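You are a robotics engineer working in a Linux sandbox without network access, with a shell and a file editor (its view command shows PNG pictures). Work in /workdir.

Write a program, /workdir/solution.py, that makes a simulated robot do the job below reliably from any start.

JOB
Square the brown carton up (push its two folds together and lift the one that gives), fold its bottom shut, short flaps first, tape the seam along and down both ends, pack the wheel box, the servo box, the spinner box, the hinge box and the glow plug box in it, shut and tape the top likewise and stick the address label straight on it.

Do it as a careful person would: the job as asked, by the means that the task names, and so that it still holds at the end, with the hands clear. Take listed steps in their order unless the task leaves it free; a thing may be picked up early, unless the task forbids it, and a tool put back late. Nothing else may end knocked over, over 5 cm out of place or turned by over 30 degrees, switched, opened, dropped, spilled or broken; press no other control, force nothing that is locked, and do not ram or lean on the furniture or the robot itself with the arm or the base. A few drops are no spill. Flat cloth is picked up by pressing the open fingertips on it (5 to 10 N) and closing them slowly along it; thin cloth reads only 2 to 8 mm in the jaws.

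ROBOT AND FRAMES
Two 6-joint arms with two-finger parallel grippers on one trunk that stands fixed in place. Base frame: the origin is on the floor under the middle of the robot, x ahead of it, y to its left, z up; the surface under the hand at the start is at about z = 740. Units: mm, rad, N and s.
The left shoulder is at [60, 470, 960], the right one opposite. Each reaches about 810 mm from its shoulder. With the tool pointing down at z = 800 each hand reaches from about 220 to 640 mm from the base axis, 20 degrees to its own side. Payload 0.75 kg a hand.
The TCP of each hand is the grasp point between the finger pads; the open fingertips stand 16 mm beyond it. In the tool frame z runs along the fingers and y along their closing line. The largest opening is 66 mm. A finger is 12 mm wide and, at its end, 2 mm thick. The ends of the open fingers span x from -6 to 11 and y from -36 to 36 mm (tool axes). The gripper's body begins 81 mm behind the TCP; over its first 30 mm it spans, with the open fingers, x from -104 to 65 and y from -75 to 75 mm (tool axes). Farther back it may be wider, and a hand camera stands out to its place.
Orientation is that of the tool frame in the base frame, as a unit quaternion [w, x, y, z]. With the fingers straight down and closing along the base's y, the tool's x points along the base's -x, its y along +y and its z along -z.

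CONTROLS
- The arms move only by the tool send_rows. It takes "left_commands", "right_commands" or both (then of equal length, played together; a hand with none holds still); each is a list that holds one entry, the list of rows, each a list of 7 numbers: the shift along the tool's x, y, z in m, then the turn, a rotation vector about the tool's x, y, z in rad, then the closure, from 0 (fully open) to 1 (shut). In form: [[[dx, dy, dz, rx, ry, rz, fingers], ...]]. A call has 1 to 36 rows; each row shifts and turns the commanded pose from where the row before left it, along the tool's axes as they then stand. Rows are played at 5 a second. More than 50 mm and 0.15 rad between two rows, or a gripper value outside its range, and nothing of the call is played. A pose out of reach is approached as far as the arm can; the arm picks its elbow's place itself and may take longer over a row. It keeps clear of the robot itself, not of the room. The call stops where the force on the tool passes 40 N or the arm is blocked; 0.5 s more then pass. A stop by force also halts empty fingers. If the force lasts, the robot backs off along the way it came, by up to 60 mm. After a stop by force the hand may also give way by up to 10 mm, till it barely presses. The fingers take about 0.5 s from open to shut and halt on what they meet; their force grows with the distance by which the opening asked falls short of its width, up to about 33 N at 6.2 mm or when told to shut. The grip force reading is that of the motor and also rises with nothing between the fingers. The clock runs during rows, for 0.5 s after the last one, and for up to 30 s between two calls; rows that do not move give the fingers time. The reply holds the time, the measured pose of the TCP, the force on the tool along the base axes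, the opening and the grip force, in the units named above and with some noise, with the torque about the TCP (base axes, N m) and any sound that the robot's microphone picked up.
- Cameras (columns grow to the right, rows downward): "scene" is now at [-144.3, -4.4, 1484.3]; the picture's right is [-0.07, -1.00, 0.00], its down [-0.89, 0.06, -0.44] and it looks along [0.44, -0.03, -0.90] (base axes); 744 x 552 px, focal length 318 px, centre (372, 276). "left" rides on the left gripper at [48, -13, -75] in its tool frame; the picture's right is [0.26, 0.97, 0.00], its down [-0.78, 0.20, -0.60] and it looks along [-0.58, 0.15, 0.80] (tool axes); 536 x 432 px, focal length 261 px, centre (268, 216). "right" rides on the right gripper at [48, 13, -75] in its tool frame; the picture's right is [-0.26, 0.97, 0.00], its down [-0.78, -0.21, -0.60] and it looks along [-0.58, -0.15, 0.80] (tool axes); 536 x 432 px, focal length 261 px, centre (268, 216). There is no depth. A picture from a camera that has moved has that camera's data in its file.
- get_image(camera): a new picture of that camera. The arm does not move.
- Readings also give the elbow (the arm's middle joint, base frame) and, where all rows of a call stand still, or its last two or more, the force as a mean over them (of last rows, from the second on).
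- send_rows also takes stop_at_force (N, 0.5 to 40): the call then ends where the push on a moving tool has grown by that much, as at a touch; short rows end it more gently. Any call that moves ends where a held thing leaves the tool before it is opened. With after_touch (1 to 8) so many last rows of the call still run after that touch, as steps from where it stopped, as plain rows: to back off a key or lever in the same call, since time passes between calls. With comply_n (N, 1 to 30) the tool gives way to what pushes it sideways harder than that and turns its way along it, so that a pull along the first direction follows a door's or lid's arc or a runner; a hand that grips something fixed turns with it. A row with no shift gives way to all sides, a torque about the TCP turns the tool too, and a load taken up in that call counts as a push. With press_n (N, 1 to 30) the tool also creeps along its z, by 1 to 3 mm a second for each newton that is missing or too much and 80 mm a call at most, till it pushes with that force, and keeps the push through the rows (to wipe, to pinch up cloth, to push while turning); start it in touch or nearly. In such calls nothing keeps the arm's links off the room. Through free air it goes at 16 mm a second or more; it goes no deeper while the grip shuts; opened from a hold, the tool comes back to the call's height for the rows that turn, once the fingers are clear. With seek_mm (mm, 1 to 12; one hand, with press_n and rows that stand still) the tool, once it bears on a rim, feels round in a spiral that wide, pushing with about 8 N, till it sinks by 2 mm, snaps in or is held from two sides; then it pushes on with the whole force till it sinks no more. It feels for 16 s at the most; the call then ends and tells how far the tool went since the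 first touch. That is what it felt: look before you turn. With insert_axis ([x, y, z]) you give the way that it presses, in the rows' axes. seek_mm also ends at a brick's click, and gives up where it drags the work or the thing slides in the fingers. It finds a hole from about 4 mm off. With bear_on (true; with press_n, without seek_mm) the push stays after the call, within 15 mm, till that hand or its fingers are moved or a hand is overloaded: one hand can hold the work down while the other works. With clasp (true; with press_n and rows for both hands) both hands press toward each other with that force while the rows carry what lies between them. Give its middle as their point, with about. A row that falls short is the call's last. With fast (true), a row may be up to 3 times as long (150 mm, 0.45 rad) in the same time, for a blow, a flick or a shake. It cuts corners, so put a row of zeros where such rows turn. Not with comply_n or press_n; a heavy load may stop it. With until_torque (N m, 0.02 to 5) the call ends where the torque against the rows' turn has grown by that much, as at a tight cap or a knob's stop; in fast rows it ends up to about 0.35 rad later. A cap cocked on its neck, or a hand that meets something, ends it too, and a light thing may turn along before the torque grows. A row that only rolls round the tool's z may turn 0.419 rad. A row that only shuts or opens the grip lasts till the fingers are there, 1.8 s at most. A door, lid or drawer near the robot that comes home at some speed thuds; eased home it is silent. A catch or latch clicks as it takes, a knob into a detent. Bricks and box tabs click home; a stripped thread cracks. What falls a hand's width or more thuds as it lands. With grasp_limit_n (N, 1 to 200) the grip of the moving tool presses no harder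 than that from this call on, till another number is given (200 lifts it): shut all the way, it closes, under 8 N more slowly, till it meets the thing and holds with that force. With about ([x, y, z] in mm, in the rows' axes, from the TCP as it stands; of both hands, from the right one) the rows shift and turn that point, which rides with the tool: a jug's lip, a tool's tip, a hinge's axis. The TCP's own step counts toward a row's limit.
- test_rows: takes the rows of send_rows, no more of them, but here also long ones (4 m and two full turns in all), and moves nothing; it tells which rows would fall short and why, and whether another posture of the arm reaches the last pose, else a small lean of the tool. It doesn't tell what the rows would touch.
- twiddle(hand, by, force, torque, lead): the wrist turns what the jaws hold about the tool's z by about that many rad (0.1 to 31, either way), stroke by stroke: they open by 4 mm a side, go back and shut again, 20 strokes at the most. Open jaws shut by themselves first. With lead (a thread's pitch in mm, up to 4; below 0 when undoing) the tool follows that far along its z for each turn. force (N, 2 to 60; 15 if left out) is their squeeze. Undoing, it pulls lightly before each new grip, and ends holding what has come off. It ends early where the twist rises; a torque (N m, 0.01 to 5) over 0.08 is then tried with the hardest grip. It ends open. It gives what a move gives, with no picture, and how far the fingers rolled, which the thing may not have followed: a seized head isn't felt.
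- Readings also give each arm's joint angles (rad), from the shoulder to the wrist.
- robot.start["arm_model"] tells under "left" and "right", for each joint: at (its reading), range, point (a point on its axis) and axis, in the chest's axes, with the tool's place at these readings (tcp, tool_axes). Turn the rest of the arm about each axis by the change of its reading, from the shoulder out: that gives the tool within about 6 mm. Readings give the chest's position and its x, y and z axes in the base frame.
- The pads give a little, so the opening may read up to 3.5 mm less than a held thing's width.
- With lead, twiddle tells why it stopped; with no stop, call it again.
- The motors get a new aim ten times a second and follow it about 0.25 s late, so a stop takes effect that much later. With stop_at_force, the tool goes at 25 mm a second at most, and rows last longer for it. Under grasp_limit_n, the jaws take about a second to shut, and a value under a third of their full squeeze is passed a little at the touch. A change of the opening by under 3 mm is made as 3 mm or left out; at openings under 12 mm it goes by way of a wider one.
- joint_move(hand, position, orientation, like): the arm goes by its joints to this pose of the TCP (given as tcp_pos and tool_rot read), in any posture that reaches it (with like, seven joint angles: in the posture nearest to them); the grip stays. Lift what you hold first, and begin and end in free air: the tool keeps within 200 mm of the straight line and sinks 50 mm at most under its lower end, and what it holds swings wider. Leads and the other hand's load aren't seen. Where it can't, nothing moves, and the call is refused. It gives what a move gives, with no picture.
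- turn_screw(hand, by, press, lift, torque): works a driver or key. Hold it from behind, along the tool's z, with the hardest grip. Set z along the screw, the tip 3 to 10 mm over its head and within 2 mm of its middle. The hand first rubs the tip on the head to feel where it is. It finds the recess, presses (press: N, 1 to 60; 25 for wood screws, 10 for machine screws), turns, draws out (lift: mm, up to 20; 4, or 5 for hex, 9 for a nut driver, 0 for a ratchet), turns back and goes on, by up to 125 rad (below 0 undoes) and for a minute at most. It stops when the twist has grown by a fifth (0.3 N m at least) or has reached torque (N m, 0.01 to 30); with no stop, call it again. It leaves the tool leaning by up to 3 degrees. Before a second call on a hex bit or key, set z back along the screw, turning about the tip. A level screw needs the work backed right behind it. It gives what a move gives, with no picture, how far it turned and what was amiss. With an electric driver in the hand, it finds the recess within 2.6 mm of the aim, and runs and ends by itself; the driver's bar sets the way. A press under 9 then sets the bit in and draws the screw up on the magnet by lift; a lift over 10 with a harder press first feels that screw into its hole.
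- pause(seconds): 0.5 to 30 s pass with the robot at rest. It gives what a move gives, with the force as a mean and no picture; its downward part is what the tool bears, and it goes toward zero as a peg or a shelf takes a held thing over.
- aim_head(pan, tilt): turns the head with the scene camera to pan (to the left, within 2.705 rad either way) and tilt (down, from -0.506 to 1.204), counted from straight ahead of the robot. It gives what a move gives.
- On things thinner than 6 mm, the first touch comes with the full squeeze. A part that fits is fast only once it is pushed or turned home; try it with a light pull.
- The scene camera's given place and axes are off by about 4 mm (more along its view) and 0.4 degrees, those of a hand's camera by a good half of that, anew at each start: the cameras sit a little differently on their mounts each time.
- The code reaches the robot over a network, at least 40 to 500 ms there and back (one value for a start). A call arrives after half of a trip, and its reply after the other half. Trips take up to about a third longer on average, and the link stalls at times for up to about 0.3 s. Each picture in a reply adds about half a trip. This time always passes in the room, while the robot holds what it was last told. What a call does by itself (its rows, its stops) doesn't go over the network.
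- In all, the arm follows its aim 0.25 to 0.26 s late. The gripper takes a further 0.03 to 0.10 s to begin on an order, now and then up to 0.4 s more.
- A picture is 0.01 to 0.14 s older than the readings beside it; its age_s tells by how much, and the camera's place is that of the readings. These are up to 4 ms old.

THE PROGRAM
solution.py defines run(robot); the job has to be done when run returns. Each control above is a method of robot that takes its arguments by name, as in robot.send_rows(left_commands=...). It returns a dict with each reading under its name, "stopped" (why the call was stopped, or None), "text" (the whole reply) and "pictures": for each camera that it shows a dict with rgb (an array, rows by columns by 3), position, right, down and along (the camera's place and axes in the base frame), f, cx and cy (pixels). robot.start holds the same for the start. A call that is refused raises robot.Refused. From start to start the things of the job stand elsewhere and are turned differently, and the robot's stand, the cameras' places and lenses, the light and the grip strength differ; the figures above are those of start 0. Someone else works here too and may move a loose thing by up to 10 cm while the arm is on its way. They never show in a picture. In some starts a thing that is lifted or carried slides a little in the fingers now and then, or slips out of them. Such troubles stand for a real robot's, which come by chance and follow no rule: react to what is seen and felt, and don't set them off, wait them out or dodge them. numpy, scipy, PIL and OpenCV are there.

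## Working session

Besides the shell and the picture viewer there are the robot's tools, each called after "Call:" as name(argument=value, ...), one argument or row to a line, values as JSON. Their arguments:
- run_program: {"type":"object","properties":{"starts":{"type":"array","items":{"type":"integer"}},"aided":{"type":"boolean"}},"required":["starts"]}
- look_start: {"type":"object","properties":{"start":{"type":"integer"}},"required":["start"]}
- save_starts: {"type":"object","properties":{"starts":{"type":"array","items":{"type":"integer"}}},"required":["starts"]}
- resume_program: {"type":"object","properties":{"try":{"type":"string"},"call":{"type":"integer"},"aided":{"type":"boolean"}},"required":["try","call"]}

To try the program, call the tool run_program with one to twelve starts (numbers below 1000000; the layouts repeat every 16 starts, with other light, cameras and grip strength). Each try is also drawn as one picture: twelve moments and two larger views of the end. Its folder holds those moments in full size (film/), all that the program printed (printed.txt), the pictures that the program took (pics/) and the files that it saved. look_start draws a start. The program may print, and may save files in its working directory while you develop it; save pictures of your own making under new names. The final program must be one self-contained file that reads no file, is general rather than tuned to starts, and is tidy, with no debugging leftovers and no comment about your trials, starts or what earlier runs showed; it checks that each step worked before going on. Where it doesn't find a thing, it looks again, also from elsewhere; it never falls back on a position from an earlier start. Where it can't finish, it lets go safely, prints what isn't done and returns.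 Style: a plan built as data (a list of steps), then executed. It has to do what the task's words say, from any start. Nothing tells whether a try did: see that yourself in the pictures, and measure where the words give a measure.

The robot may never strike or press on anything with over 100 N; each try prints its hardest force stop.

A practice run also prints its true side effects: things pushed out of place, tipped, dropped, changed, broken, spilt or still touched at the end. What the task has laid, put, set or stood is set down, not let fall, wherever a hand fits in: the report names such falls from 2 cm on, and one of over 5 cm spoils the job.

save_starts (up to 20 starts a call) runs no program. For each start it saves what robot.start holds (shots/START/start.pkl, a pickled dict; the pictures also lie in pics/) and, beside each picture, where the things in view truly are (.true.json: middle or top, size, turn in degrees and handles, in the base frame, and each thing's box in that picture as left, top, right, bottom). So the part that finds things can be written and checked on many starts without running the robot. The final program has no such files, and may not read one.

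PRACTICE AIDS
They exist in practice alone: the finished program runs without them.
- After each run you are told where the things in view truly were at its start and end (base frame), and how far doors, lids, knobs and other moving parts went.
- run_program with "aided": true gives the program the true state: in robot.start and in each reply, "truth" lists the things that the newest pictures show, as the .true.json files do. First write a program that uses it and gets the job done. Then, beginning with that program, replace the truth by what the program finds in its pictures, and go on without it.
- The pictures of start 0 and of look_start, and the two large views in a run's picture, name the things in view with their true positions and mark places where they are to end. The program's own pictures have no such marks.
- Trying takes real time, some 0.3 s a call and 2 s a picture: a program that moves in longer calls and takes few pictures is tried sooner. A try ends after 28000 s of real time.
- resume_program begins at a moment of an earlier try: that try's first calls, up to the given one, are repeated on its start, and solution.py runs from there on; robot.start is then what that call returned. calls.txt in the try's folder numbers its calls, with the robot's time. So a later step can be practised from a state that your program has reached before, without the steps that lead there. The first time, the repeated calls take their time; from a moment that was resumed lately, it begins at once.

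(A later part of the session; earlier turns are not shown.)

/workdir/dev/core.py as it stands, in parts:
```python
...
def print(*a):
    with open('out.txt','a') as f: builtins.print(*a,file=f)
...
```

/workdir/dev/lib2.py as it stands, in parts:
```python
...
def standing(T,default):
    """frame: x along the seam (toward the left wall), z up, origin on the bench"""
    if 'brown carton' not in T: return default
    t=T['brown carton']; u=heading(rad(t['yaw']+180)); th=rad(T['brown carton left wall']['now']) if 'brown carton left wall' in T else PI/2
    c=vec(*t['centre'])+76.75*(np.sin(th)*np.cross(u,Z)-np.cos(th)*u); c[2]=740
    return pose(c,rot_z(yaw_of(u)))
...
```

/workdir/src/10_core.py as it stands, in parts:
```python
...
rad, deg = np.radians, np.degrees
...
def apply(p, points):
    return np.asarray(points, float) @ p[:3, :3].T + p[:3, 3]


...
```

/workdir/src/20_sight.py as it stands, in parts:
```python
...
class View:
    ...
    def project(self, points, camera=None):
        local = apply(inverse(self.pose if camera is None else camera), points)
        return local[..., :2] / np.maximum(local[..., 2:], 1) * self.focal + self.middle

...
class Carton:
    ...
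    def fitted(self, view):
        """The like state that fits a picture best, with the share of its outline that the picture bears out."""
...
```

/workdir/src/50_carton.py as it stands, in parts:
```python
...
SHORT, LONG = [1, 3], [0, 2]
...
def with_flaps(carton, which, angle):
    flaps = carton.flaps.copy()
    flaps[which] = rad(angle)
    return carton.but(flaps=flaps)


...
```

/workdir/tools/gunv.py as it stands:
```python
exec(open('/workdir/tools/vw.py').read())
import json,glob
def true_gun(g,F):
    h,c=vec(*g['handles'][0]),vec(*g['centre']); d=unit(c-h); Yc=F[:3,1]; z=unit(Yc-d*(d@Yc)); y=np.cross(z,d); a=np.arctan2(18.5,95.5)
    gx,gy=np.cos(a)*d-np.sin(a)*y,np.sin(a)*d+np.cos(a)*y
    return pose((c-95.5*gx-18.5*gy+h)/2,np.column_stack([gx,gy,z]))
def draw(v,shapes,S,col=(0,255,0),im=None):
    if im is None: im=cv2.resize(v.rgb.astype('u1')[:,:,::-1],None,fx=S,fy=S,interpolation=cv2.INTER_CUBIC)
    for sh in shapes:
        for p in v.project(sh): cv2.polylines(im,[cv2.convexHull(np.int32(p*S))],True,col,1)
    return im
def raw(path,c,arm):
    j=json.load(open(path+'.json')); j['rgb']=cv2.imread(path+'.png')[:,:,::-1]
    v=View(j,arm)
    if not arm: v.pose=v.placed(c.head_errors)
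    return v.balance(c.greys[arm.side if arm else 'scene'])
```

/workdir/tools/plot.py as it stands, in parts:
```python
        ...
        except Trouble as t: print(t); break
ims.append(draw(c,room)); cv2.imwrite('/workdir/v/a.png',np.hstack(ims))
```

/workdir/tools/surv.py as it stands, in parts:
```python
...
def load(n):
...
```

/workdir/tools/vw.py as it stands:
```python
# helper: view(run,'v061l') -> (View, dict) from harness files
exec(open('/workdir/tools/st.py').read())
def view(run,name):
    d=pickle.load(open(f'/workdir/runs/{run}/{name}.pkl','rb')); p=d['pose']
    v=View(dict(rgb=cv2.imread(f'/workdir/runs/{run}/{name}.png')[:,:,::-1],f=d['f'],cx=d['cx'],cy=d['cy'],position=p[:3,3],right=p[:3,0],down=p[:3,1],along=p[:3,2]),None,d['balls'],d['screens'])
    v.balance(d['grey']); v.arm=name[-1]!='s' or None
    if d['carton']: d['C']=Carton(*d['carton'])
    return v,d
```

```bash
cd /workdir && for s in 16 24; do echo "## $s";  M=1 W=170 tools/brief 70 $s 4 4 | head -11; done; echo "## 31"; M=1 L=1 W=190 tools/brief 70 31 5 5 | head -9; echo "## 30"; M=1 W=190 tools/brief 70 30 3 3 | head -20; for s in 19 20 21 22 23 26 27 28 30 31; do M=1 W=170 tools/brief 70 $s 4 4 | grep -E "way|w[0-9]\.|w1[0-9]\.|carton" | tr '\n' ' ' | sed 's/way lift_by_the_flap//; s/slack.*q3 [0-9.]*//' | cut -c1-290; echo; done
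```

```text
## 16
== 4 stand it bottom up (call 68, 134s, cpu 17)
 way lift_by_the_flap r {tilt: 25, lag: 10, swerve: 20, facing: -1} cost 7.2 slack 0.52 q5 0.36 q3 1.13 {}
 m 69 146s r[157 -185 915] e[1.8 1.1 1] 0.7 F[-1 2 2] w44.4
 m 71 148s r[198 -165 895] e[-1.2 2.3 0.1] 0.4 F[-1 -5 2] w44.4
 m 72 150s r[198 -165 895] e[-1.5 9.5 5] 1.9 F[-2 -1 10] w11.7
 TROUBLE the fingers have missed the flap
 m 75 154s l[297 72 813] e[0 -1.2 -1.4] 0.2 F[-3 4 2] w0.0 r[157 -185 915] e[-0.5 1.4 1.3] 0.6 F[-1 6 -5] w44.0
 carton lying [308 -171] az 5 corner 93 [-0 0 0 0] sup 0.90
 CHECK FAILED stand it bottom up
 way lift_by_the_flap r {tilt: 25, lag: 10, swerve: 20, facing: -1} cost 5.4 slack 0.51 q5 0.36 q3 1.13 {}
 TEXT 77 ["right hand out of reach, approached as far as the arm can: row 1 (row 1: the arm would meet the robots body; short by 26.0 mm and 0.087 rad)"]
## 24
== 4 stand it bottom up (call 76, 178s, cpu 23)
 way lift_by_the_flap r {tilt: 25, lag: 10, swerve: 20, facing: -1} cost 6.3 slack 0.64 q5 0.38 q3 0.95 {}
 m 77 182s r[390 -92 955] e[-0.6 -0.1 -0.2] 0.7 F[0 1 -1] w43.6
 m 79 186s r[226 -8 915] e[-1.3 -1.2 -0.7] 0.3 F[1 -7 1] w43.6
 m 81 188s r[267 13 895] e[-1.3 0.1 -0.8] 0.3 F[-1 -7 3] w43.6
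 m 82 190s r[267 13 895] e[-1.3 5.4 4.2] 1.7 F[-2 -2 8] w11.2
 TROUBLE the fingers have missed the flap
 m 85 196s l[337 183 812] e[1.8 -0 0.8] 0.1 F[-2 1 -1] w0.0 r[226 -8 915] e[0.3 0.9 -1.7] 0.6 F[0 7 -5] w44.3
 carton lying [377 18] az 5 corner 88 [-1 2 0 1] sup 0.88
 CHECK FAILED stand it bottom up
 way lift_by_the_flap r {tilt: 25, lag: 10, swerve: 20, facing: -1} cost 4.9 slack 0.64 q5 0.38 q3 0.95 {}
## 31
== 5 fold the short bottom flaps (call 61, 125s, cpu 14)
 way short_fold l {side: 1, lean: 22, deepest: 172} cost 2.0 slack 0.46 q5 0.94 q3 0.98 {other arm: 7}
 way short_fold r {side: -1, lean: 22, deepest: 172} cost 5.1 slack 0.79 q5 0.69 q3 1.31 {other arm: 7}
 m 62 131s l[280 -22 1041] e[0.2 -0.2 -0.2] 0.5 F[1 -1 3] w30.0 r[461 -165 1041] e[-0.3 -0.2 -1.6] 0.3 F[6 3 1] w30.6
 look v027s 63 bbf=0 bw=94 fbf=0 lbf=0 lw=85 rbf=0 rtf=0 rw=85 ton[311.0, -145.0, 866.0] -45.0 90 ide[365.0, -90.0, 911.0] -45.0 None
 m 64 137s l[285 -50 879] e[10.5 -1.3 6.8] 2.4 F[9 -10 5] w11.3 r[456 -137 879] e[-13.1 16.5 4.9] 1.6 F[-8 10 8] w12.0
 m 66 147s l[318 -74 1009] e[0.6 0.8 1.5] 0.5 F[-2 1 -4] w14.2 r[423 -113 1009] e[0.4 -0.8 -0.1] 0.5 F[1 0 -4] w14.3
 look v028s 67 bbf=-1 bw=92 fbf=-1 lbf=97 lw=87 rbf=98 rtf=0 rw=87 ton[315.0, -148.0, 866.0] -43.0 90 ide[367.0, -91.0, 911.0] -43.0 None
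 carton bottom up [370 -92] az 137 corner 86 [-1 49 1 22] sup 0.88
## 30
== 3 square the carton up (call 35, 53s, cpu 10)
 way push_on_the_folds l {facing: 1, skew: 0, offset: 0} cost 4.4 slack 0.54 q5 0.45 q3 1.74 {}
 way push_on_the_folds r {facing: 1, skew: 0, offset: 0} cost 3.0 slack 0.25 q5 1.02 q3 1.22 {}
 m 36 67s l[568 349 988] e[0.9 -1.8 -0.5] 0.5 F[0 0 2] w0.0
 m 38 74s r[672 -327 1092] e[1.5 0.6 -0.3] 0.3 F[-7 -3 1] w0.0
 m 40 78s l[413 239 816] e[-0.5 -0.7 -0.4] 0.4 F[0 0 1] w0.0 r[516 -158 814] e[0.8 1.6 -2.9] 0.3 F[-10 -4 2] w0.0
 m 42 82s l[413 239 752] e[2.1 -0 0.4] 0.3 F[-5 2 2] w0.0 r[516 -158 750] e[0.1 1.6 2.7] 0.5 F[-10 -6 8] w0.0
 m 43 84s l[417 223 751] e[1.9 4.4 -0.7] 0.4 F[-7 8 4] w0.0 r[512 -143 761] e[4.7 -5.1 -3.2] 0.7 F[-8 -9 4] w0.0
 m 44 86s l[418 218 751] e[3.3 8.4 -0.6] 0.7 F[-11 15 10] w0.0 r[510 -137 761] e[8.5 -11.9 -3.8] 1.4 F[-7 -13 5] w0.0
 m 45 87s l[419 215 751] e[3.8 10.8 -0.6] 1.0 F[-13 20 12] w0.0 r[510 -134 761] e[10.4 -15.6 -3.7] 1.6 F[-5 -15 5] w0.0
 m 46 89s l[419 214 751] e[3.8 11.5 -0.7] 1.1 F[-11 19 11] w0.0 r[509 -133 761] e[11.5 -16.8 -3.7] 1.8 F[-2 -14 5] w0.0
 m 47 90s l[420 212 751] e[4.9 13 -0.9] 1.2 F[-14 22 13] w0.0 r[509 -131 761] e[12.7 -19.4 -3.8] 2.0 F[-4 -17 6] w0.0
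 TEXT 48 [stopped in row 18 (left hand): the force on the tool passed its limit at 40 N (the readings are from after the stop); the commanded pose is now the measured one]
 TROUBLE a move was cut short: stopped in row 18 (left hand): the force on the tool passed its limit at 40 N (the readings are from after the stop); the commanded pose is now the measured on
 m 48 95s l[458 64 920] e[-24.5 115.1 -169.1] 29.8 F[6 -6 -2] w0.0 r[504 -114 901] e[21.6 -50.5 -28.5] 18.4 F[4 -1 1] w0.0
 m 52 109s l[413 239 816] e[0.9 -0.4 0.2] 0.3 F[-1 0 -4] w0.0 r[516 -158 814] e[-0.1 -1.8 -2.4] 0.3 F[10 4 -4] w0.0
 carton lying [498 -34] az 13 corner 2 [-0 -0 -0 -0] sup 0.99
 CHECK FAILED square the carton up
 way push_on_the_folds l {facing: 1, skew: 0, offset: -34} cost 3.2 slack 0.43 q5 0.42 q3 1.46 {}
 way push_on_the_folds r {facing: 1, skew: -15, offset: -34} cost 2.3 slack 0.43 q5 0.80 q3 1.63 {}
  r {tilt: 15, lag: 10, swerve: 10, facing: -1} cost 6.7  {}  m 70 122s r[359 -68 895] e[0.5 3.8 4.5] 1.2 F[-3 -3 10] w6.2  m 71 127s r[411 -46 976] e[2.4 -0.4 1.5] 0.5 F[4 1 9] w2.7  carton bottom up [370 -98] az 135 corner 83 [-1 -1 1 0] sup 0.84 

  r {tilt: 15, lag: 10, swerve: 10, facing: -1} cost 6.6  {}  m 86 156s r[346 -74 895] e[0.8 3.6 8.7] 1.2 F[-3 -3 8] w3.6  m 87 161s r[409 -43 976] e[-0.4 -0.8 0.4] 0.2 F[-6 -9 2] w2.4  carton bottom up [368 -97] az 136 corner 85 [-1 -0 1 -0] sup 0.91 

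  r {tilt: 25, lag: 10, swerve: 20, facing: -1} cost 7.0  {}  m 75 162s r[247 -88 895] e[-0.5 6.4 6.1] 1.8 F[-2 -3 10] w9.9  m 76 168s r[409 -43 976] e[-0.3 -1.9 3.6] 0.6 F[-4 -6 5] w2.4  carton bottom up [370 -99] az 135 corner 84 [-2 1 2 -1] sup 0.89 

  r {tilt: 15, lag: 10, swerve: 10, facing: -1} cost 7.9  {}  m 84 176s r[303 -150 895] e[-0 5.7 7.5] 1.6 F[-4 -4 8] w3.6  m 85 182s r[407 -38 976] e[-0.2 -1.3 5.2] 0.4 F[-1 -2 2] w2.4  carton bottom up [377 -95] az 137 corner 91 [-2 -2 2 -1] sup 0.87 

  r {tilt: 15, lag: 10, swerve: 10, facing: -1} cost 7.3  {own stand: 11}  m 53 108s r[306 -63 895] e[1.4 5.4 8.1] 1.5 F[-2 -3 11] w3.6  m 54 113s r[409 -43 976] e[0.1 0.5 0.6] 0.4 F[0 -2 5] w2.4  carton bottom up [370 -97] az 136 corner 86 [-1 1 1 -1] sup 0.94 

  r {tilt: 15, lag: 10, swerve: 10, facing: -1} cost 8.7  {}  m 96 215s r[408 -77 895] e[0.9 3.6 8.3] 1.7 F[-3 -2 9] w3.6  m 97 220s r[460 -45 976] e[0.3 0.4 9.1] 1.0 F[8 7 5] w2.5  carton bottom up [428 -88] az 136 corner 84 [-2 -0 1 -1] sup 0.86 

  r {tilt: 15, lag: 10, swerve: 10, facing: -1} cost 7.1  {}  m 97 174s r[311 -74 895] e[0.5 6.6 7.6] 1.6 F[-1 -2 10] w3.9  m 98 179s r[409 -43 976] e[-0.4 1.3 2] 0.4 F[3 3 7] w2.6  carton bottom up [372 -101] az 136 corner 90 [-3 1 2 -0] sup 0.90 

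  r {tilt: 15, lag: 10, swerve: 10, facing: -1} cost 6.7  {}  m 77 142s r[353 -71 895] e[2 5.6 6.8] 1.2 F[-2 -2 7] w3.6  m 78 147s r[456 -45 976] e[-1.5 -2.1 15.6] 1.6 F[1 0 1] w2.5  carton bottom up [425 -99] az 137 corner 86 [-3 1 3 0] sup 0.80 

  r {tilt: 15, lag: 17, swerve: 10, facing: -1} cost 10.3  {}  m 70 169s r[397 -80 895] e[1.7 5.8 8.2] 1.6 F[-4 -4 9] w3.4  m 71 174s r[460 -45 976] e[1.8 0.8 12.7] 1.6 F[4 3 8] w2.5  carton bottom up [427 -100] az 140 corner 88 [-1 -0 2 0] sup 0.88 

  r {tilt: 15, lag: 10, swerve: 10, facing: -1} cost 6.4  {}  m 57 117s r[360 -8 895] e[1.3 5.2 7.4] 1.7 F[-1 -3 9] w3.8  m 58 122s r[409 -43 976] e[-0.1 2.2 1.2] 0.2 F[1 1 5] w2.5  carton bottom up [370 -94] az 136 corner 84 [-1 1 1 -0] sup 0.92 
```

```bash
cd /workdir && cat > /tmp/t.py <<'EOF'
exec(open('/workdir/tools/gunv.py').read())
np.set_printoptions(precision=2,suppress=True,linewidth=200); tiles=[]
for run in sorted(glob.glob('/workdir/runs/070*')+glob.glob('/workdir/runs/064*')):
    last={}
    for f in sorted(glob.glob(run+'/v*s.pkl')):
        d=pickle.load(open(f,'rb'))
        if d['step'].startswith('fold the short') and d['carton'][3][1]>1.5: last.setdefault(d['step'],f)
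    for f in last.values():
        v,d=view(run[14:],f[-9:-4]); C=d['C']; T=d['truth']; e='bottom' if C.stance!='upright' else 'top'
        fits=[with_flaps(C,SHORT,a).fitted(v) for a in(92,50,5)]
        print(f[14:-4],[T.get(f'brown carton {k} {e} flap',{}).get('now') for k in('right','left')],T.get('brown carton left wall',{}).get('now'),*['%s %.2f'%(deg(k.flaps[SHORT]).round(),k.support) for k in fits])
        k=np.int32(v.project(apply(C.frame,(0,0,30)))); r=int(v.focal*.27); tiles.append(cv2.resize(v.rgb.astype('u1')[k[1]-r:k[1]+r,k[0]-r:k[0]+r,::-1],(260,260),interpolation=cv2.INTER_CUBIC)); cv2.putText(tiles[-1],f[14:-10],(2,12),0,.45,(0,255,255))
tiles+=[0*tiles[0]]*(18-len(tiles)); cv2.imwrite('/workdir/v/a.png',np.vstack([np.hstack(tiles[i:i+6]) for i in(0,6,12)]))
EOF
python3 /tmp/t.py
```

```text
064_start1/v033s [93.9, 93.6] 87.4 [91. 94.] 0.85 [52. 28.] 0.86 [20. 25.] 0.79
064_start1/v085s [89.8, 90.2] 87.4 [92. 92.] 0.98 [51. 50.] 0.98 [11.  5.] 0.76
064_start9/v033s [89.3, 88.4] 87.4 [91. 87.] 0.87 [50. 30.] 0.74 [ 5. 27.] 0.63
064_start9/v071s [83.2, 88.9] 88.7 [91. 92.] 0.90 [51. 50.] 0.92 [16.  5.] 0.76
070_start19/v029s [99.4, 98.7] 87.4 [89. 98.] 0.89 [50. 22.] 0.88 [ 5. 21.] 0.80
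070_start20/v032s [98.4, 98.2] 87.4 [88. 99.] 0.93 [49. 20.] 0.90 [-1. 19.] 0.86
070_start21/v030s [94.6, 93.8] 88.5 [93. 96.] 0.87 [50. 20.] 0.88 [17.  0.] 0.74
070_start21/v062s [89.7, 90.7] 87.5 [92. 92.] 0.98 [52. 50.] 0.96 [5. 5.] 0.82
070_start22/v031s [98.3, 97.9] 87.4 [91. 98.] 0.88 [50. 19.] 0.86 [ 2. 17.] 0.81
070_start23/v028s [98.9, 98.7] 87.4 [ 91. 101.] 0.95 [51. 17.] 0.92 [ 5. 16.] 0.86
070_start26/v032s [98.6, 98.4] 87.4 [88. 97.] 0.79 [49. 19.] 0.75 [ 7. 17.] 0.73
070_start27/v037s [99.5, 98.9] 87.4 [ 92. 100.] 0.91 [51. 18.] 0.89 [ 0. 17.] 0.84
070_start28/v030s [101.9, 101.2] 87.4 [90. 98.] 0.79 [50. 16.] 0.77 [ 2. 14.] 0.72
070_start30/v030s [103.1, 102.4] 87.4 [ 89. 104.] 0.84 [50. 50.] 0.82 [5. 6.] 0.72
070_start31/v028s [98.3, 97.7] 87.4 [87. 99.] 0.88 [49. 22.] 0.88 [ 5. 21.] 0.79
```

```bash
cd /workdir && wc -l src/*.py && cat src/10_core.py
```

```text
   637 src/10_core.py
   377 src/20_sight.py
   138 src/30_finders.py
   196 src/40_cell.py
   324 src/50_carton.py
   180 src/60_tape.py
   211 src/70_boxes.py
   116 src/80_label.py
    72 src/90_plan.py
  2251 total
from collections import namedtuple
from copy import copy
from itertools import product

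import cv2
import numpy as np
from scipy.optimize import least_squares
from scipy.spatial import cKDTree
from scipy.spatial.transform import Rotation

# Lengths are in mm, angles in rad unless a name or call says degrees. A pose is a 4x4 matrix.

PI = np.pi
X, Y, Z = np.eye(3)
rad, deg = np.radians, np.degrees
norm = np.linalg.norm

BENCH = 740.0


class Trouble(Exception):
    """A step cannot be carried out or has not worked."""


class Mishap(Trouble):
    """The same, with the hands among the things, so that they have to go back the way they came."""


class Slip(Trouble):
    """What a hand held has left its fingers, and may now lie where the hand came from."""


# ---------------------------------------------------------------- geometry

def vec(*values):
    return np.array(values, float)


def unit(v):
    return np.asarray(v, float) / norm(v)


def wrap(angle, period=2 * PI):
    return (angle + period / 2) % period - period / 2


def rot(turn):
    return cv2.Rodrigues(np.asarray(turn, float))[0]


def rot_x(a):
    c, s = np.cos(a), np.sin(a)
    return np.array([[1, 0, 0], [0, c, -s], [0, s, c]])


def rot_y(a):
    c, s = np.cos(a), np.sin(a)
    return np.array([[c, 0, s], [0, 1, 0], [-s, 0, c]])


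def rot_z(a):
    c, s = np.cos(a), np.sin(a)
    return np.array([[c, -s, 0], [s, c, 0], [0, 0, 1]])


def turn_of(matrix):
    return Rotation.from_matrix(matrix[:3, :3]).as_rotvec()


def pose(place=(0, 0, 0), axes=np.eye(3)):
    result = np.eye(4)
    result[:3, :3], result[:3, 3] = axes, place
    return result


def inverse(p):
    return pose(-p[:3, :3].T @ p[:3, 3], p[:3, :3].T)


def apply(p, points):
    return np.asarray(points, float) @ p[:3, :3].T + p[:3, 3]


def shifted(p, by):
    return pose(p[:3, 3] + by, p[:3, :3])


def turned(p, turn, about):
    return pose(about, rot(turn)) @ pose(-np.asarray(about, float)) @ p


def blend(a, b, share):
    return pose(a[:3, 3] + share * (b[:3, 3] - a[:3, 3]), a[:3, :3] @ rot(share * turn_of(inverse(a) @ b)))


def gap(a, b):
    """Distance and angle between two poses."""
    return norm(a[:3, 3] - b[:3, 3]), norm(turn_of(inverse(a) @ b))


def between(keys, parts=4):
    """Rows of numbers in even steps from each key row to the next."""
    keys = np.array(keys, float)
    return [keys[0]] + [a + (b - a) * (k + 1) / parts for a, b in zip(keys, keys[1:]) for k in range(parts)]


def heading(angle):
    return vec(np.cos(angle), np.sin(angle), 0)


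def yaw_of(v):
    return np.arctan2(v[1], v[0])


def tool_axes(along, x=None, y=None):
    """Tool axes with the fingers along a direction, and its x or its y as near as can be to a given one."""
    z = unit(along)
    x = unit(np.cross(y, z)) if x is None else unit(x - z * (x @ z))
    return np.column_stack([x, np.cross(z, x), z])


def tool_at(point, axes, tip=(0, 0, 0)):
    """The tool pose that puts a point of the tool (given in its own frame) at a point in the room."""
    return pose(point - axes @ np.asarray(tip, float), axes)


def spins(angles, axis):
    """Rotation matrices about one base axis, for an array of angles."""
    i, j = (axis + 1) % 3, (axis + 2) % 3
    m = np.zeros(angles.shape + (3, 3))
    m[..., axis, axis], m[..., i, i], m[..., j, j] = 1, np.cos(angles), np.cos(angles)
    m[..., j, i], m[..., i, j] = np.sin(angles), -np.sin(angles)
    return m


def box_distance(frame, half, points):
    """Signed distance of points from a box."""
    beyond = np.abs(apply(inverse(frame), points)) - half
    return norm(np.maximum(beyond, 0), axis=-1) + np.minimum(beyond.max(-1), 0)


def block(low, high, frame=np.eye(4)):
    """A box as its frame and half sizes, from two opposite corners in some frame."""
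    return frame @ pose((vec(*high) + low) / 2), (vec(*high) - low) / 2


# ---------------------------------------------------------------- one arm

STAND = block((-420, -900, 0), (178, 900, 833))
UPPER_ARM, FOREARM, HAND = vec(59.55, 0, 300), 300.0, 199.75
JOINT_LOW = vec(-3.054, -1.815, 0.035, -3.054, -1.832, -3.054)
JOINT_HIGH = vec(3.054, 1.221, 3.106, 3.054, 2.199, 3.054)
FULL_OPENING = 66.0


def hand_balls(width):
    """Balls (x, y, z, radius in the tool frame) that cover a hand."""
    fingers = [(2, side * (width / 2 + out), z, radius) for side in (1, -1)
               for out, z, radius in ((1, 11, 9), (5, -8, 14), (10, -33, 20), (14, -61, 27))]
    rail = [(x, y, -96, 25) for x in (-12, 17) for y in (-57, -19, 19, 57)]
    cameras = [(-82, 0, -112, 40), (-45, 0, -120, 26), (48, 0, -85, 28)]
    return np.array(fingers + rail + cameras + [(0, 0, z, 42) for z in (-135, -170, -200)], float)


class Arm:
    """Kinematics, calibration and friction model of one arm. Joint vectors are as the motors read them."""

    def __init__(self, side, start):
        self.side = side
        self.sign = 1 if side == 'right' else -1
        self.shoulder = vec(*start['arm_model'][side]['point'][1]) + vec(*start['chest position']).round()
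        self.errors = np.zeros(18)  # joint zeros (6), base shift and turn (6), camera shift and turn (6)
        self.take(start)
        self.restart()
        self.closure = 0.0
        self.hold(None)

    def take(self, reply):
        w, x, y, z = reply[self.side + '_tool_rot']
        self.read_pose = pose(reply[self.side + '_tcp_pos'], Rotation.from_quat([x, y, z, w]).as_matrix())
        self.joints = np.delete(reply[self.side + '_joint angles'], 2)
        self.width, self.force = reply[self.side + '_width'], vec(*reply[self.side + '_ft_force'])

    def hold(self, name, grasp=np.eye(4), balls=(), way_back=()):
        """Notes what the hand carries: the tool's pose and covering balls (x, y, z, radius) in the thing's frame,
        and the poses by which it is put back, the last of them after the fingers have opened."""
        self.held, self.grasp, self.load, self.way_back = name, grasp, np.reshape(balls, (-1, 4)), list(way_back)
        self.girth = self.width

    def restart(self):
        """The commanded pose has become the measured one."""
        self.commanded = self.read_pose.copy()
        self.aim = self.joints.copy()
        self.lean = np.zeros(6)
        self.trim = np.zeros(6)

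    def chain(self, q):
        """Elbow, wrist and tool pose of the ideal arm."""
        s = self.sign
        upper = rot_z(s * q[0]) @ rot_y(q[1])
        fore = upper @ rot_y(q[2])
        elbow = self.shoulder + upper @ UPPER_ARM
        wrist = elbow + FOREARM * fore[:, 2]
        axes = fore @ rot_z(s * q[3]) @ rot_y(q[4]) @ rot_z(s * q[5])
        return elbow, wrist, pose(wrist + HAND * axes[:, 2], axes)

    def ideal(self, q):
        return self.chain(q)[2]

    def balls(self, q, width=None):
        """Centres and radii of balls that cover the arm and its load, for an array of joint vectors."""
        q, s = q + self.errors[:6], self.sign
        upper = spins(s * q[..., 0], 2) @ spins(q[..., 1], 1)
        fore = upper @ spins(q[..., 2], 1)
        axes = fore @ spins(s * q[..., 3], 2) @ spins(q[..., 4], 1) @ spins(s * q[..., 5], 2)
        above = self.shoulder + vec(0.5, 0.75, 1)[:, None] * (upper @ UPPER_ARM)[..., None, :]
        links = above[..., -1:, :] + np.linspace(60, FOREARM, 5)[:, None] * fore[..., None, :, 2]
        load = np.c_[apply(inverse(self.grasp), self.load[:, :3]), self.load[:, 3]]
        hand = np.vstack([hand_balls(self.width if width is None else width), load])
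        held = links[..., -1:, :] + (hand[:, :3] + HAND * Z) @ np.swapaxes(axes, -1, -2)
        centres = apply(self.base_error(self.errors), np.concatenate([above, links, held], -2))
        return centres, np.r_[[48] * 3, [40] * 5, hand[:, 3]]

    def base_error(self, errors):
        return shifted(turned(np.eye(4), errors[9:12], self.shoulder), errors[6:9])

    def true(self, q, errors=None):
        errors = self.errors if errors is None else errors
        return self.base_error(errors) @ self.ideal(q + errors[:6])

    @property
    def at(self):
        """Where the tool truly is."""
        return self.true(self.joints) @ inverse(self.ideal(self.joints)) @ self.read_pose

    @property
    def goal(self):
        """Where the tool is meant to be."""
        return self.true(self.aim)

    def postures(self, target):
        """The joint vectors (wrist bent one way or the other) that put the tool at a true pose."""
        p, s = inverse(self.base_error(self.errors)) @ target, self.sign
        w = p[:3, 3] - HAND * p[:3, 2] - self.shoulder
        upper = norm(UPPER_ARM)
        cosine = (w @ w - upper ** 2 - FOREARM ** 2) / (2 * upper * FOREARM)
        if abs(cosine) > 0.995:
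            return []
        bend, kink = np.arccos(cosine), np.arctan2(UPPER_ARM[0], UPPER_ARM[2])
        slope = np.arctan2(np.hypot(w[0], w[1]), w[2])
        lift = slope - np.arctan2(FOREARM * np.sin(bend), upper + FOREARM * np.cos(bend)) - kink
        m = (rot_z(yaw_of(w)) @ rot_y(lift + bend + kink)).T @ p[:3, :3]
        return [vec(s * yaw_of(w), lift, bend + kink, s * np.arctan2(k * m[1, 2], k * m[0, 2]),
                    k * np.arccos(np.clip(m[2, 2], -1, 1)), s * np.arctan2(k * m[2, 1], -k * m[2, 0]))
                - self.errors[:6] for k in (1, -1)]

    @staticmethod
    def slack(q):
        return min((q - JOINT_LOW).min(), (JOINT_HIGH - q).min())

    def follow(self, poses, q=None):
        """The joints along a run of true poses, or None where the arm cannot follow it."""
        q, track = self.aim if q is None else q, []
        for p in poses:
            options = [q + wrap(option - q) for option in self.postures(p)]
            if not options:
                return None
            q = min(options, key=lambda option: np.abs(option - q).sum())
            if self.slack(q) < 0.02:
                return None
            track.append(q)
        return track

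    def ways(self, poses):
        """The joint tracks by which the arm can follow a run of true poses, each with how awkward it is."""
        if not poses or not all(self.postures(p) for p in poses):
            return []
        dense = poses[:1] + [blend(a, b, k / 3) for a, b in zip(poses, poses[1:]) for k in (1, 2, 3)]
        tracks = filter(None, (self.follow(dense, wrap(q)) for q in self.postures(poses[0])))
        return [(self.awkwardness(np.array(track)), np.array(track)) for track in tracks]

    def awkwardness(self, track):
        travel = np.abs(np.diff(track, axis=0, prepend=[self.aim])).sum()
        cramped, straight = 0.25 - self.slack(track), 0.35 - np.abs(track[:, 4]).min()
        stretched = 0.55 - track[:, 2].min()
        return 0.3 * travel + 30 * max(0, cramped) + 30 * max(0, straight) + 15 * max(0, stretched)

    def command_for(self, q):
        """Aims at these joints; returns the joints to command, given that each trails by its friction."""
        self.lean = np.clip(self.lean + (q - self.aim) / 0.0015, -1, 1)
        self.aim = q
        reach = norm((self.chain(q)[1] - self.shoulder)[:2])
        rising = vec(-3, 2, 0, -3, -2, -4)
        falling = vec(2, 18 + 0.048 * reach, 15, 4, 4.5, 2)
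        lag = (rising + falling + self.lean * (rising - falling)) / 2000
        return np.clip(q - lag - self.trim, JOINT_LOW + 0.004, JOINT_HIGH - 0.004)


# ---------------------------------------------------------------- both arms and the head

ROW_TIME, ROWS_PER_CALL = 0.2, 36
MARGIN = 25.0


def closure_for(width):
    return float(np.clip(1 - width / FULL_OPENING, 0, 1))


def choices(**values):
    """All combinations of some named values, each with a handicap that grows the later its values are listed."""
    combinations = product(*(enumerate(listed) for listed in values.values()))
    table = [(sum(rank for rank, _ in combination), dict(zip(values, (value for _, value in combination))))
             for combination in combinations]
    return sorted(table, key=lambda entry: entry[0])


# Something that one hand does, or two in step. make(cell, arm, **option) gives a hand's run of poses; two hands take
# the same of the shared options. On their way the hands keep clear of all that they are not meant to touch.
Motion = namedtuple('Motion', 'make sides width touched shared options')
# One way for an arm to make a motion: the option taken, its run of poses, its joint track and what it costs.
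Way = namedtuple('Way', 'option run track cost')
BOTH = 'left right'


def motion(sides, width, touched=('carton',), shared=choices(), **options):
    return lambda make: Motion(make, sides.split(), width, touched, shared, choices(**options))


def legs(ways, first, last=None):
    """Part of each arm's run."""
    return {arm: way.run[first:last] for arm, way in ways.items()}


class Body:
    """Moves the arms to true poses."""

    def __init__(self, robot):
        self.robot = robot
        self.left, self.right = Arm('left', robot.start), Arm('right', robot.start)
        self.arms = (self.left, self.right)
        self.trail = []  # each arm's joints and closure, row by row, since the hands were last in free air

    def surroundings(self):
        return {'bench': block((-500, -1500, 0), (1300, 1500, BENCH - 20)), 'own stand': STAND,
                'own head': block((-320, -150, 1380), (-60, 150, 1600))}

    def obstacles(self, *touched):
        """Everything known that the hands have to keep clear of, as boxes by name."""
        return {name: box for name, box in self.surroundings().items() if name not in touched}

    def other(self, arm):
        return self.left if arm is self.right else self.right

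    def call(self, control, **arguments):
        try:
            reply = getattr(self.robot, control)(**arguments)
        except self.robot.Refused as refusal:
            raise Trouble(f'{control} was refused: {refusal}')
        if 'left_tcp_pos' in reply:
            for arm in self.arms:
                arm.take(reply)
        return reply

    def wait(self, seconds):
        self.call('pause', seconds=seconds)

    def go_by_joints(self, arm, q):
        target = arm.ideal(q)
        x, y, z, w = Rotation.from_matrix(target[:3, :3]).as_quat().tolist()
        reply = self.call('joint_move', hand=arm.side, position=target[:3, 3].tolist(), orientation=[w, x, y, z],
                          like=np.insert(q, 2, 0).tolist())
        arm.restart()
        self.trail = []
        if reply['stopped']:
            raise Trouble(f"the {arm.side} arm was stopped: {reply['stopped']}")
        arm.commanded = target

    def anchor(self, arm):
        """Makes the commanded pose known again, with the hand in free air."""
        self.go_by_joints(arm, arm.joints - vec(0, 0.015, 0.005, 0, 0, 0))

    def play(self, tracks, widths=None):
        """Plays joint tracks, one entry a row."""
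        count = max(len(track) for track in tracks.values())
        tracks = {arm: list(track) + [track[-1]] * (count - len(track)) for arm, track in tracks.items()}
        poses, closures, strides, before = {}, {}, [], {arm: (arm.aim, arm.closure) for arm in self.arms}
        for arm, track in tracks.items():
            strides.append(np.abs(np.diff(track, axis=0, prepend=[arm.aim])).max(1))
            poses[arm] = [arm.commanded] + [arm.ideal(arm.command_for(q)) for q in track]
            width = (widths or {}).get(arm)
            closures[arm] = ([arm.closure] * count if width is None else
                             [closure_for(w) for w in np.broadcast_to(width, count)])
        trail = [before] + [{**before, **{arm: (tracks[arm][i], closures[arm][i]) for arm in tracks}} for i in range(count)]
        rows = {arm: [] for arm in tracks}
        for i in range(count):
            steps = [gap(p[i], p[i + 1]) for p in poses.values()]
            parts = int(max(*(max(d / 49, a / 0.147) for d, a in steps), np.max(strides, 0)[i] / 0.28)) + 1
            for arm, p in poses.items():
                for k in range(parts):
                    step = inverse(blend(p[i], p[i + 1], k / parts)) @ blend(p[i], p[i + 1], (k + 1) / parts)
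                    rows[arm].append([*(step[:3, 3] / 1000).tolist(), *turn_of(step).tolist(), closures[arm][i]])
        for first in range(0, len(rows[arm]), ROWS_PER_CALL):
            commands = {arm.side + '_commands': [rows[arm][first:first + ROWS_PER_CALL]] for arm in tracks}
            reply = self.call('send_rows', **commands)
            for arm in tracks:
                arm.closure = commands[arm.side + '_commands'][0][-1][6]
            stop = reply['stopped'] or next((key for key in reply if 'out of reach' in key), None)
            if stop:
                for arm in tracks:
                    arm.restart()
                reached = np.argmin([sum(norm(row[arm][0] - arm.joints) for arm in tracks) for row in trail])
                self.trail += trail[:reached + 1]
                raise (Slip if 'left the tool' in stop else Mishap)(f'a move was cut short: {stop}')
        self.trail += trail
        for arm in tracks:
            arm.commanded = poses[arm][-1]

    def retrace(self):
        """Undoes what the hands, fingers and all, have done since they were last in free air."""
        trail = self.trail[::-1]
        for arm in self.arms:
            self.anchor(arm)
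        if trail:
            self.play({arm: [row[arm][0] for row in trail] for arm in self.arms},
                      {arm: [FULL_OPENING * (1 - row[arm][1]) for row in trail] for arm in self.arms})
        for arm in self.arms:
            if arm.closure < 1:
                arm.hold(None)

    def withdraw(self):
        """Opens the hands a little, and draws them straight back and then up, as far as there is room."""
        for arm in self.arms:
            arm.hold(None)
            self.anchor(arm)
        self.grip({arm: max(arm.width, 20) for arm in self.arms})
        for arm in self.arms:
            for length, height in product((60, 30, 0), (280, 200, 120)):
                back = shifted(arm.goal, -length * arm.goal[:3, 2])
                route = [back, shifted(back, max(0, BENCH + height - back[2, 3]) * Z)]
                track = arm.follow(route)
                if track and min(self.gaps(arm, np.array(track), None, self.obstacles('carton'), ()).values()) > -12:
                    self.move({arm: route}, speed=100)
                    break

    def move(self, routes, speed=150, widths=None, dwell=0):
        """Follows routes of true poses in straight lines, the arms keeping step.
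        The speed, and a hand's width, is one number or one for each pose of the route."""
        routes = {arm: [arm.goal] + (route if isinstance(route, list) else [route]) for arm, route in routes.items()}
        poses, done = {arm: [] for arm in routes}, []
        count = max(len(route) for route in routes.values()) - 1
        for i, pace in enumerate(np.broadcast_to(speed, count)):
            ends = {arm: (route[min(i, len(route) - 1)], route[min(i + 1, len(route) - 1)])
                    for arm, route in routes.items()}
            time = max(max(d / pace, a / 0.65) for d, a in (gap(*leg) for leg in ends.values()))
            shares = np.linspace(0, 1, max(1, int(np.ceil(time / ROW_TIME - 0.05))) + 1)[1:]
            done += list(i + shares)
            for arm, leg in ends.items():
                poses[arm] += [blend(*leg, share) for share in shares]
        tracks = {arm: arm.follow(poses[arm]) for arm in routes}
        for arm, track in tracks.items():
            if track is None:
                raise Mishap(f'the {arm.side} arm cannot reach {routes[arm][-1][:3, 3].round()}')
        widths = {arm: np.interp(done + done[-1:] * dwell, 1 + np.arange(np.size(w)), np.ravel(w))
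                  for arm, w in (widths or {}).items()}
        self.play({arm: track + [track[-1]] * dwell for arm, track in tracks.items()}, widths)

    def grip(self, widths, rows=4):
        self.play({arm: [arm.aim] * rows for arm in widths}, widths)

    def settle(self, *arms, within=1.2, tries=2):
        """Works off what is left between where the hands are and where they are meant to be."""
        for _ in range(tries):
            off = [arm for arm in arms if gap(arm.at, arm.goal)[0] > within]
            if not off:
                return
            for arm in off:
                miss = arm.joints - arm.aim
                moved = np.abs(miss) > 0.0012
                same_way = moved & (np.sign(-miss) == np.sign(arm.lean))
                arm.trim = np.clip(arm.trim + np.where(same_way, miss, 0), -0.06, 0.06)
                arm.lean = np.where(moved, np.sign(-miss), arm.lean)
            self.play({arm: [arm.aim] * 2 for arm in off})

    def gaps(self, arm, track, width, obstacles, others):
        """How near an arm's track comes to each obstacle, and to the other arm on its track."""
        centres, radii = arm.balls(track, width)
        gaps = {name: (box_distance(*box, centres) - radii).min() for name, box in obstacles.items()}
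        if len(others):
            far_centres, far_radii = self.other(arm).balls(np.array(others), width)
            spans = norm(centres[::3, :, None] - far_centres[::3, None], axis=-1) - radii[:, None] - far_radii
            gaps['other arm'] = spans.min()
        return gaps

    def best_way(self, arm, make, options, width, obstacles, others=()):
        """Of the runs that the options give, the one that suits the arm best and leaves it most room."""
        best = None
        for handicap, option in options:
            if best and handicap + 1 > best.cost:
                break
            run = make(self, arm, **option)
            for awkwardness, track in arm.ways(run):
                gaps = vec(*self.gaps(arm, track, width, obstacles, others).values())
                cost = handicap + awkwardness + 0.4 * np.maximum(0, 12 - gaps).sum()
                if gaps.min() > -12 and (best is None or cost < best.cost):
                    best = Way(option, run, track, cost)
        return best

    def weigh(self, action, **details):
        """The least cost at which a motion can be made, and each arm's way in it."""
        arms, obstacles = [getattr(self, side) for side in action.sides], self.obstacles(*action.touched)
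        least, best = np.inf, None
        for handicap, common in action.shared:
            if handicap + 2 > least:
                break
            ways, others = {}, [self.other(arms[0]).aim] if len(arms) == 1 and 'other arm' not in action.touched else ()
            for arm in arms:
                options = [(rank, {**option, **common, **details}) for rank, option in action.options]
                way = self.best_way(arm, action.make, options, action.width, obstacles, others)
                if not way:
                    break
                ways[arm], others = way, way.track
            cost = handicap + sum(way.cost for way in ways.values())
            if len(ways) == len(arms) and cost < least:
                least, best = cost, ways
        return least, best

    def choose(self, action, **details):
        ways = self.weigh(action, **details)[1]
        if not ways:
            raise Trouble(f'no way is found for the {action.make.__name__.replace("_", " ")}')
        return ways

    def supposing(self, **changes):
        """A copy to plan with, in which some things are otherwise."""
        supposed = copy(self)
        vars(supposed).update(changes)
        return supposed

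    def visit(self, targets, widths=None):
        """Swings each hand that can get there to the best of some poses. Returns the arms that went."""
        ways = {arm: self.best_way(arm, lambda *_, target: [target], choices(target=poses), None, self.obstacles())
                for arm, poses in targets.items()}
        ways = {arm: way for arm, way in ways.items() if way}
        if ways:
            self.trail = []
            self.swing(ways, widths)
        return list(ways)

    def pinch(self, name, widths, tolerance):
        """Shuts hands on a thing, of which each is to find a known width between its fingers."""
        self.grip(dict.fromkeys(widths, 0))
        if any(abs(arm.width - width) > tolerance for arm, width in widths.items()):
            raise Mishap(f'the fingers have missed the {name}')

    def make_sure_of(self, arm):
        """Checks, in free air, that a hand still has what it took."""
        name = arm.held
        if arm.width < arm.girth - 6:
            arm.hold(None)
            raise Trouble(f'the {name} has slipped out of the fingers')

    def put_back(self, arm):
        """Sets down what a hand holds where it was taken from."""
        route, ways = arm.way_back, arm.ways(arm.way_back)
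        if not ways:
            raise Trouble(f'no way is found to put the {arm.held} back')
        cost, track = min(ways, key=lambda way: way[0])
        self.trail = []
        self.swing({arm: Way(None, route, track, cost)})
        self.move({arm: route[1:-1]}, speed=np.linspace(160, 90, len(route) - 2), dwell=1)
        self.grip({arm: arm.girth + 18})
        arm.hold(None)
        self.move({arm: route[-1]})

    def detour(self, arm, end, others):
        """A short, smooth curve of joint vectors to the end that keeps clear of everything known."""
        boxes = [*self.obstacles().values(), block((-500, -1500, 0), (1300, 1500, BENCH + 55))]
        far_centres, far_radii = self.other(arm).balls(np.array(others))
        far = cKDTree(far_centres.reshape(-1, 3))

        def clearance(q):
            centres, radii = arm.balls(q)
            spans, which = far.query(centres, distance_upper_bound=150)
            gaps = [spans - np.take(far_radii, which, mode='wrap')] + [box_distance(*box, centres) for box in boxes]
            return np.stack([(each - radii).min(-1) for each in gaps], -1)

        s = np.linspace(0, 1, 33)[:, None]
        straight = arm.aim + s * (end - arm.aim)
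        bumps = np.hstack([3 * s * (1 - s) ** 2, 3 * s ** 2 * (1 - s)])
        first, last = clearance(straight[[0, -1]])
        wanted = np.minimum(MARGIN, np.minimum(first + 150 * s, last + 150 * (1 - s)))

        def judge(bends):
            curves = straight + bumps @ bends
            short = np.maximum(0, wanted - clearance(curves)).max(-1)
            beyond = np.maximum(0, np.maximum(JOINT_LOW + 0.02 - curves, curves - JOINT_HIGH + 0.02))
            length = norm(np.diff(curves, axis=1) * (2, 2, 1.5, 1, 1, 1), axis=2).sum(1)
            return length + 0.04 * short.sum(1) + 0.1 * short.max(1) + 50 * beyond.sum((1, 2)), short.max(1)

        dice = np.random.default_rng(0)
        best = np.zeros((2, 6))
        for spread in (0.3, 0.7, 1.2):
            if judge(best[None])[1][0] < 6:
                return straight + bumps @ best
            middle, scatter = np.tile(vec(0, -0.3, -0.1, 0, 0, 0), (2, 1)), np.full((2, 6), spread)
            for _ in range(8):
                bends = np.concatenate([[best], middle + scatter * dice.normal(size=(31, 2, 6))])
                elite = bends[np.argsort(judge(bends)[0])[:6]]
                best, middle, scatter = elite[0], elite.mean(0), 0.5 * scatter + 0.5 * elite.std(0)
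        if judge(best[None])[1][0] > MARGIN - 6:
            raise Trouble(f'the {arm.side} arm finds no free way to {arm.true(end)[:3, 3].round()}')
        return straight + bumps @ best

    def swing(self, ways, widths=None, speed=240, turning=0.7):
        """Goes through free air to where each arm's way begins. Empty hands open to their widths meanwhile."""
        tracks, widths = {}, {arm: width for arm, width in (widths or {}).items() if not arm.held}
        for arm, way in ways.items():
            other = self.other(arm)
            others = tracks.get(other, [other.aim, ways[other].track[0] if other in ways else other.aim])
            curve = self.detour(arm, way.track[0], others)
            poses = [arm.ideal(q) for q in curve]
            steps = np.array([gap(a, b) for a, b in zip(poses, poses[1:])]) / (speed, turning)
            times = np.maximum(steps.max(1), np.abs(np.diff(curve, axis=0)).max(1) / (1.7 * turning))
            clock = np.r_[0, np.cumsum(times + 1e-6)]
            ticks = np.linspace(0, clock[-1], int(np.ceil(clock[-1] / ROW_TIME)) + 1)
            tracks[arm] = np.column_stack([np.interp(ticks, clock, joint) for joint in curve.T])
        for arm, track in tracks.items():
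            straight = np.flatnonzero(np.abs(track[:, 4]) < 0.25)
            if len(straight) and track[:, 4].min() < 0 < track[:, 4].max():
                # Rows cannot lead a wrist through its straight position, so the robot's joint move does that stretch.
                self.play({arm: track[:straight[0] + 1]}, widths)
                self.go_by_joints(arm, track[straight[-1]])
                tracks[arm] = track[straight[-1]:]
        self.play({arm: track[min(1, len(track) - 1):] for arm, track in tracks.items()}, widths)
        for arm in ways:
            if np.abs(arm.joints - arm.aim).max() > 0.3:
                self.go_by_joints(arm, arm.aim)
```

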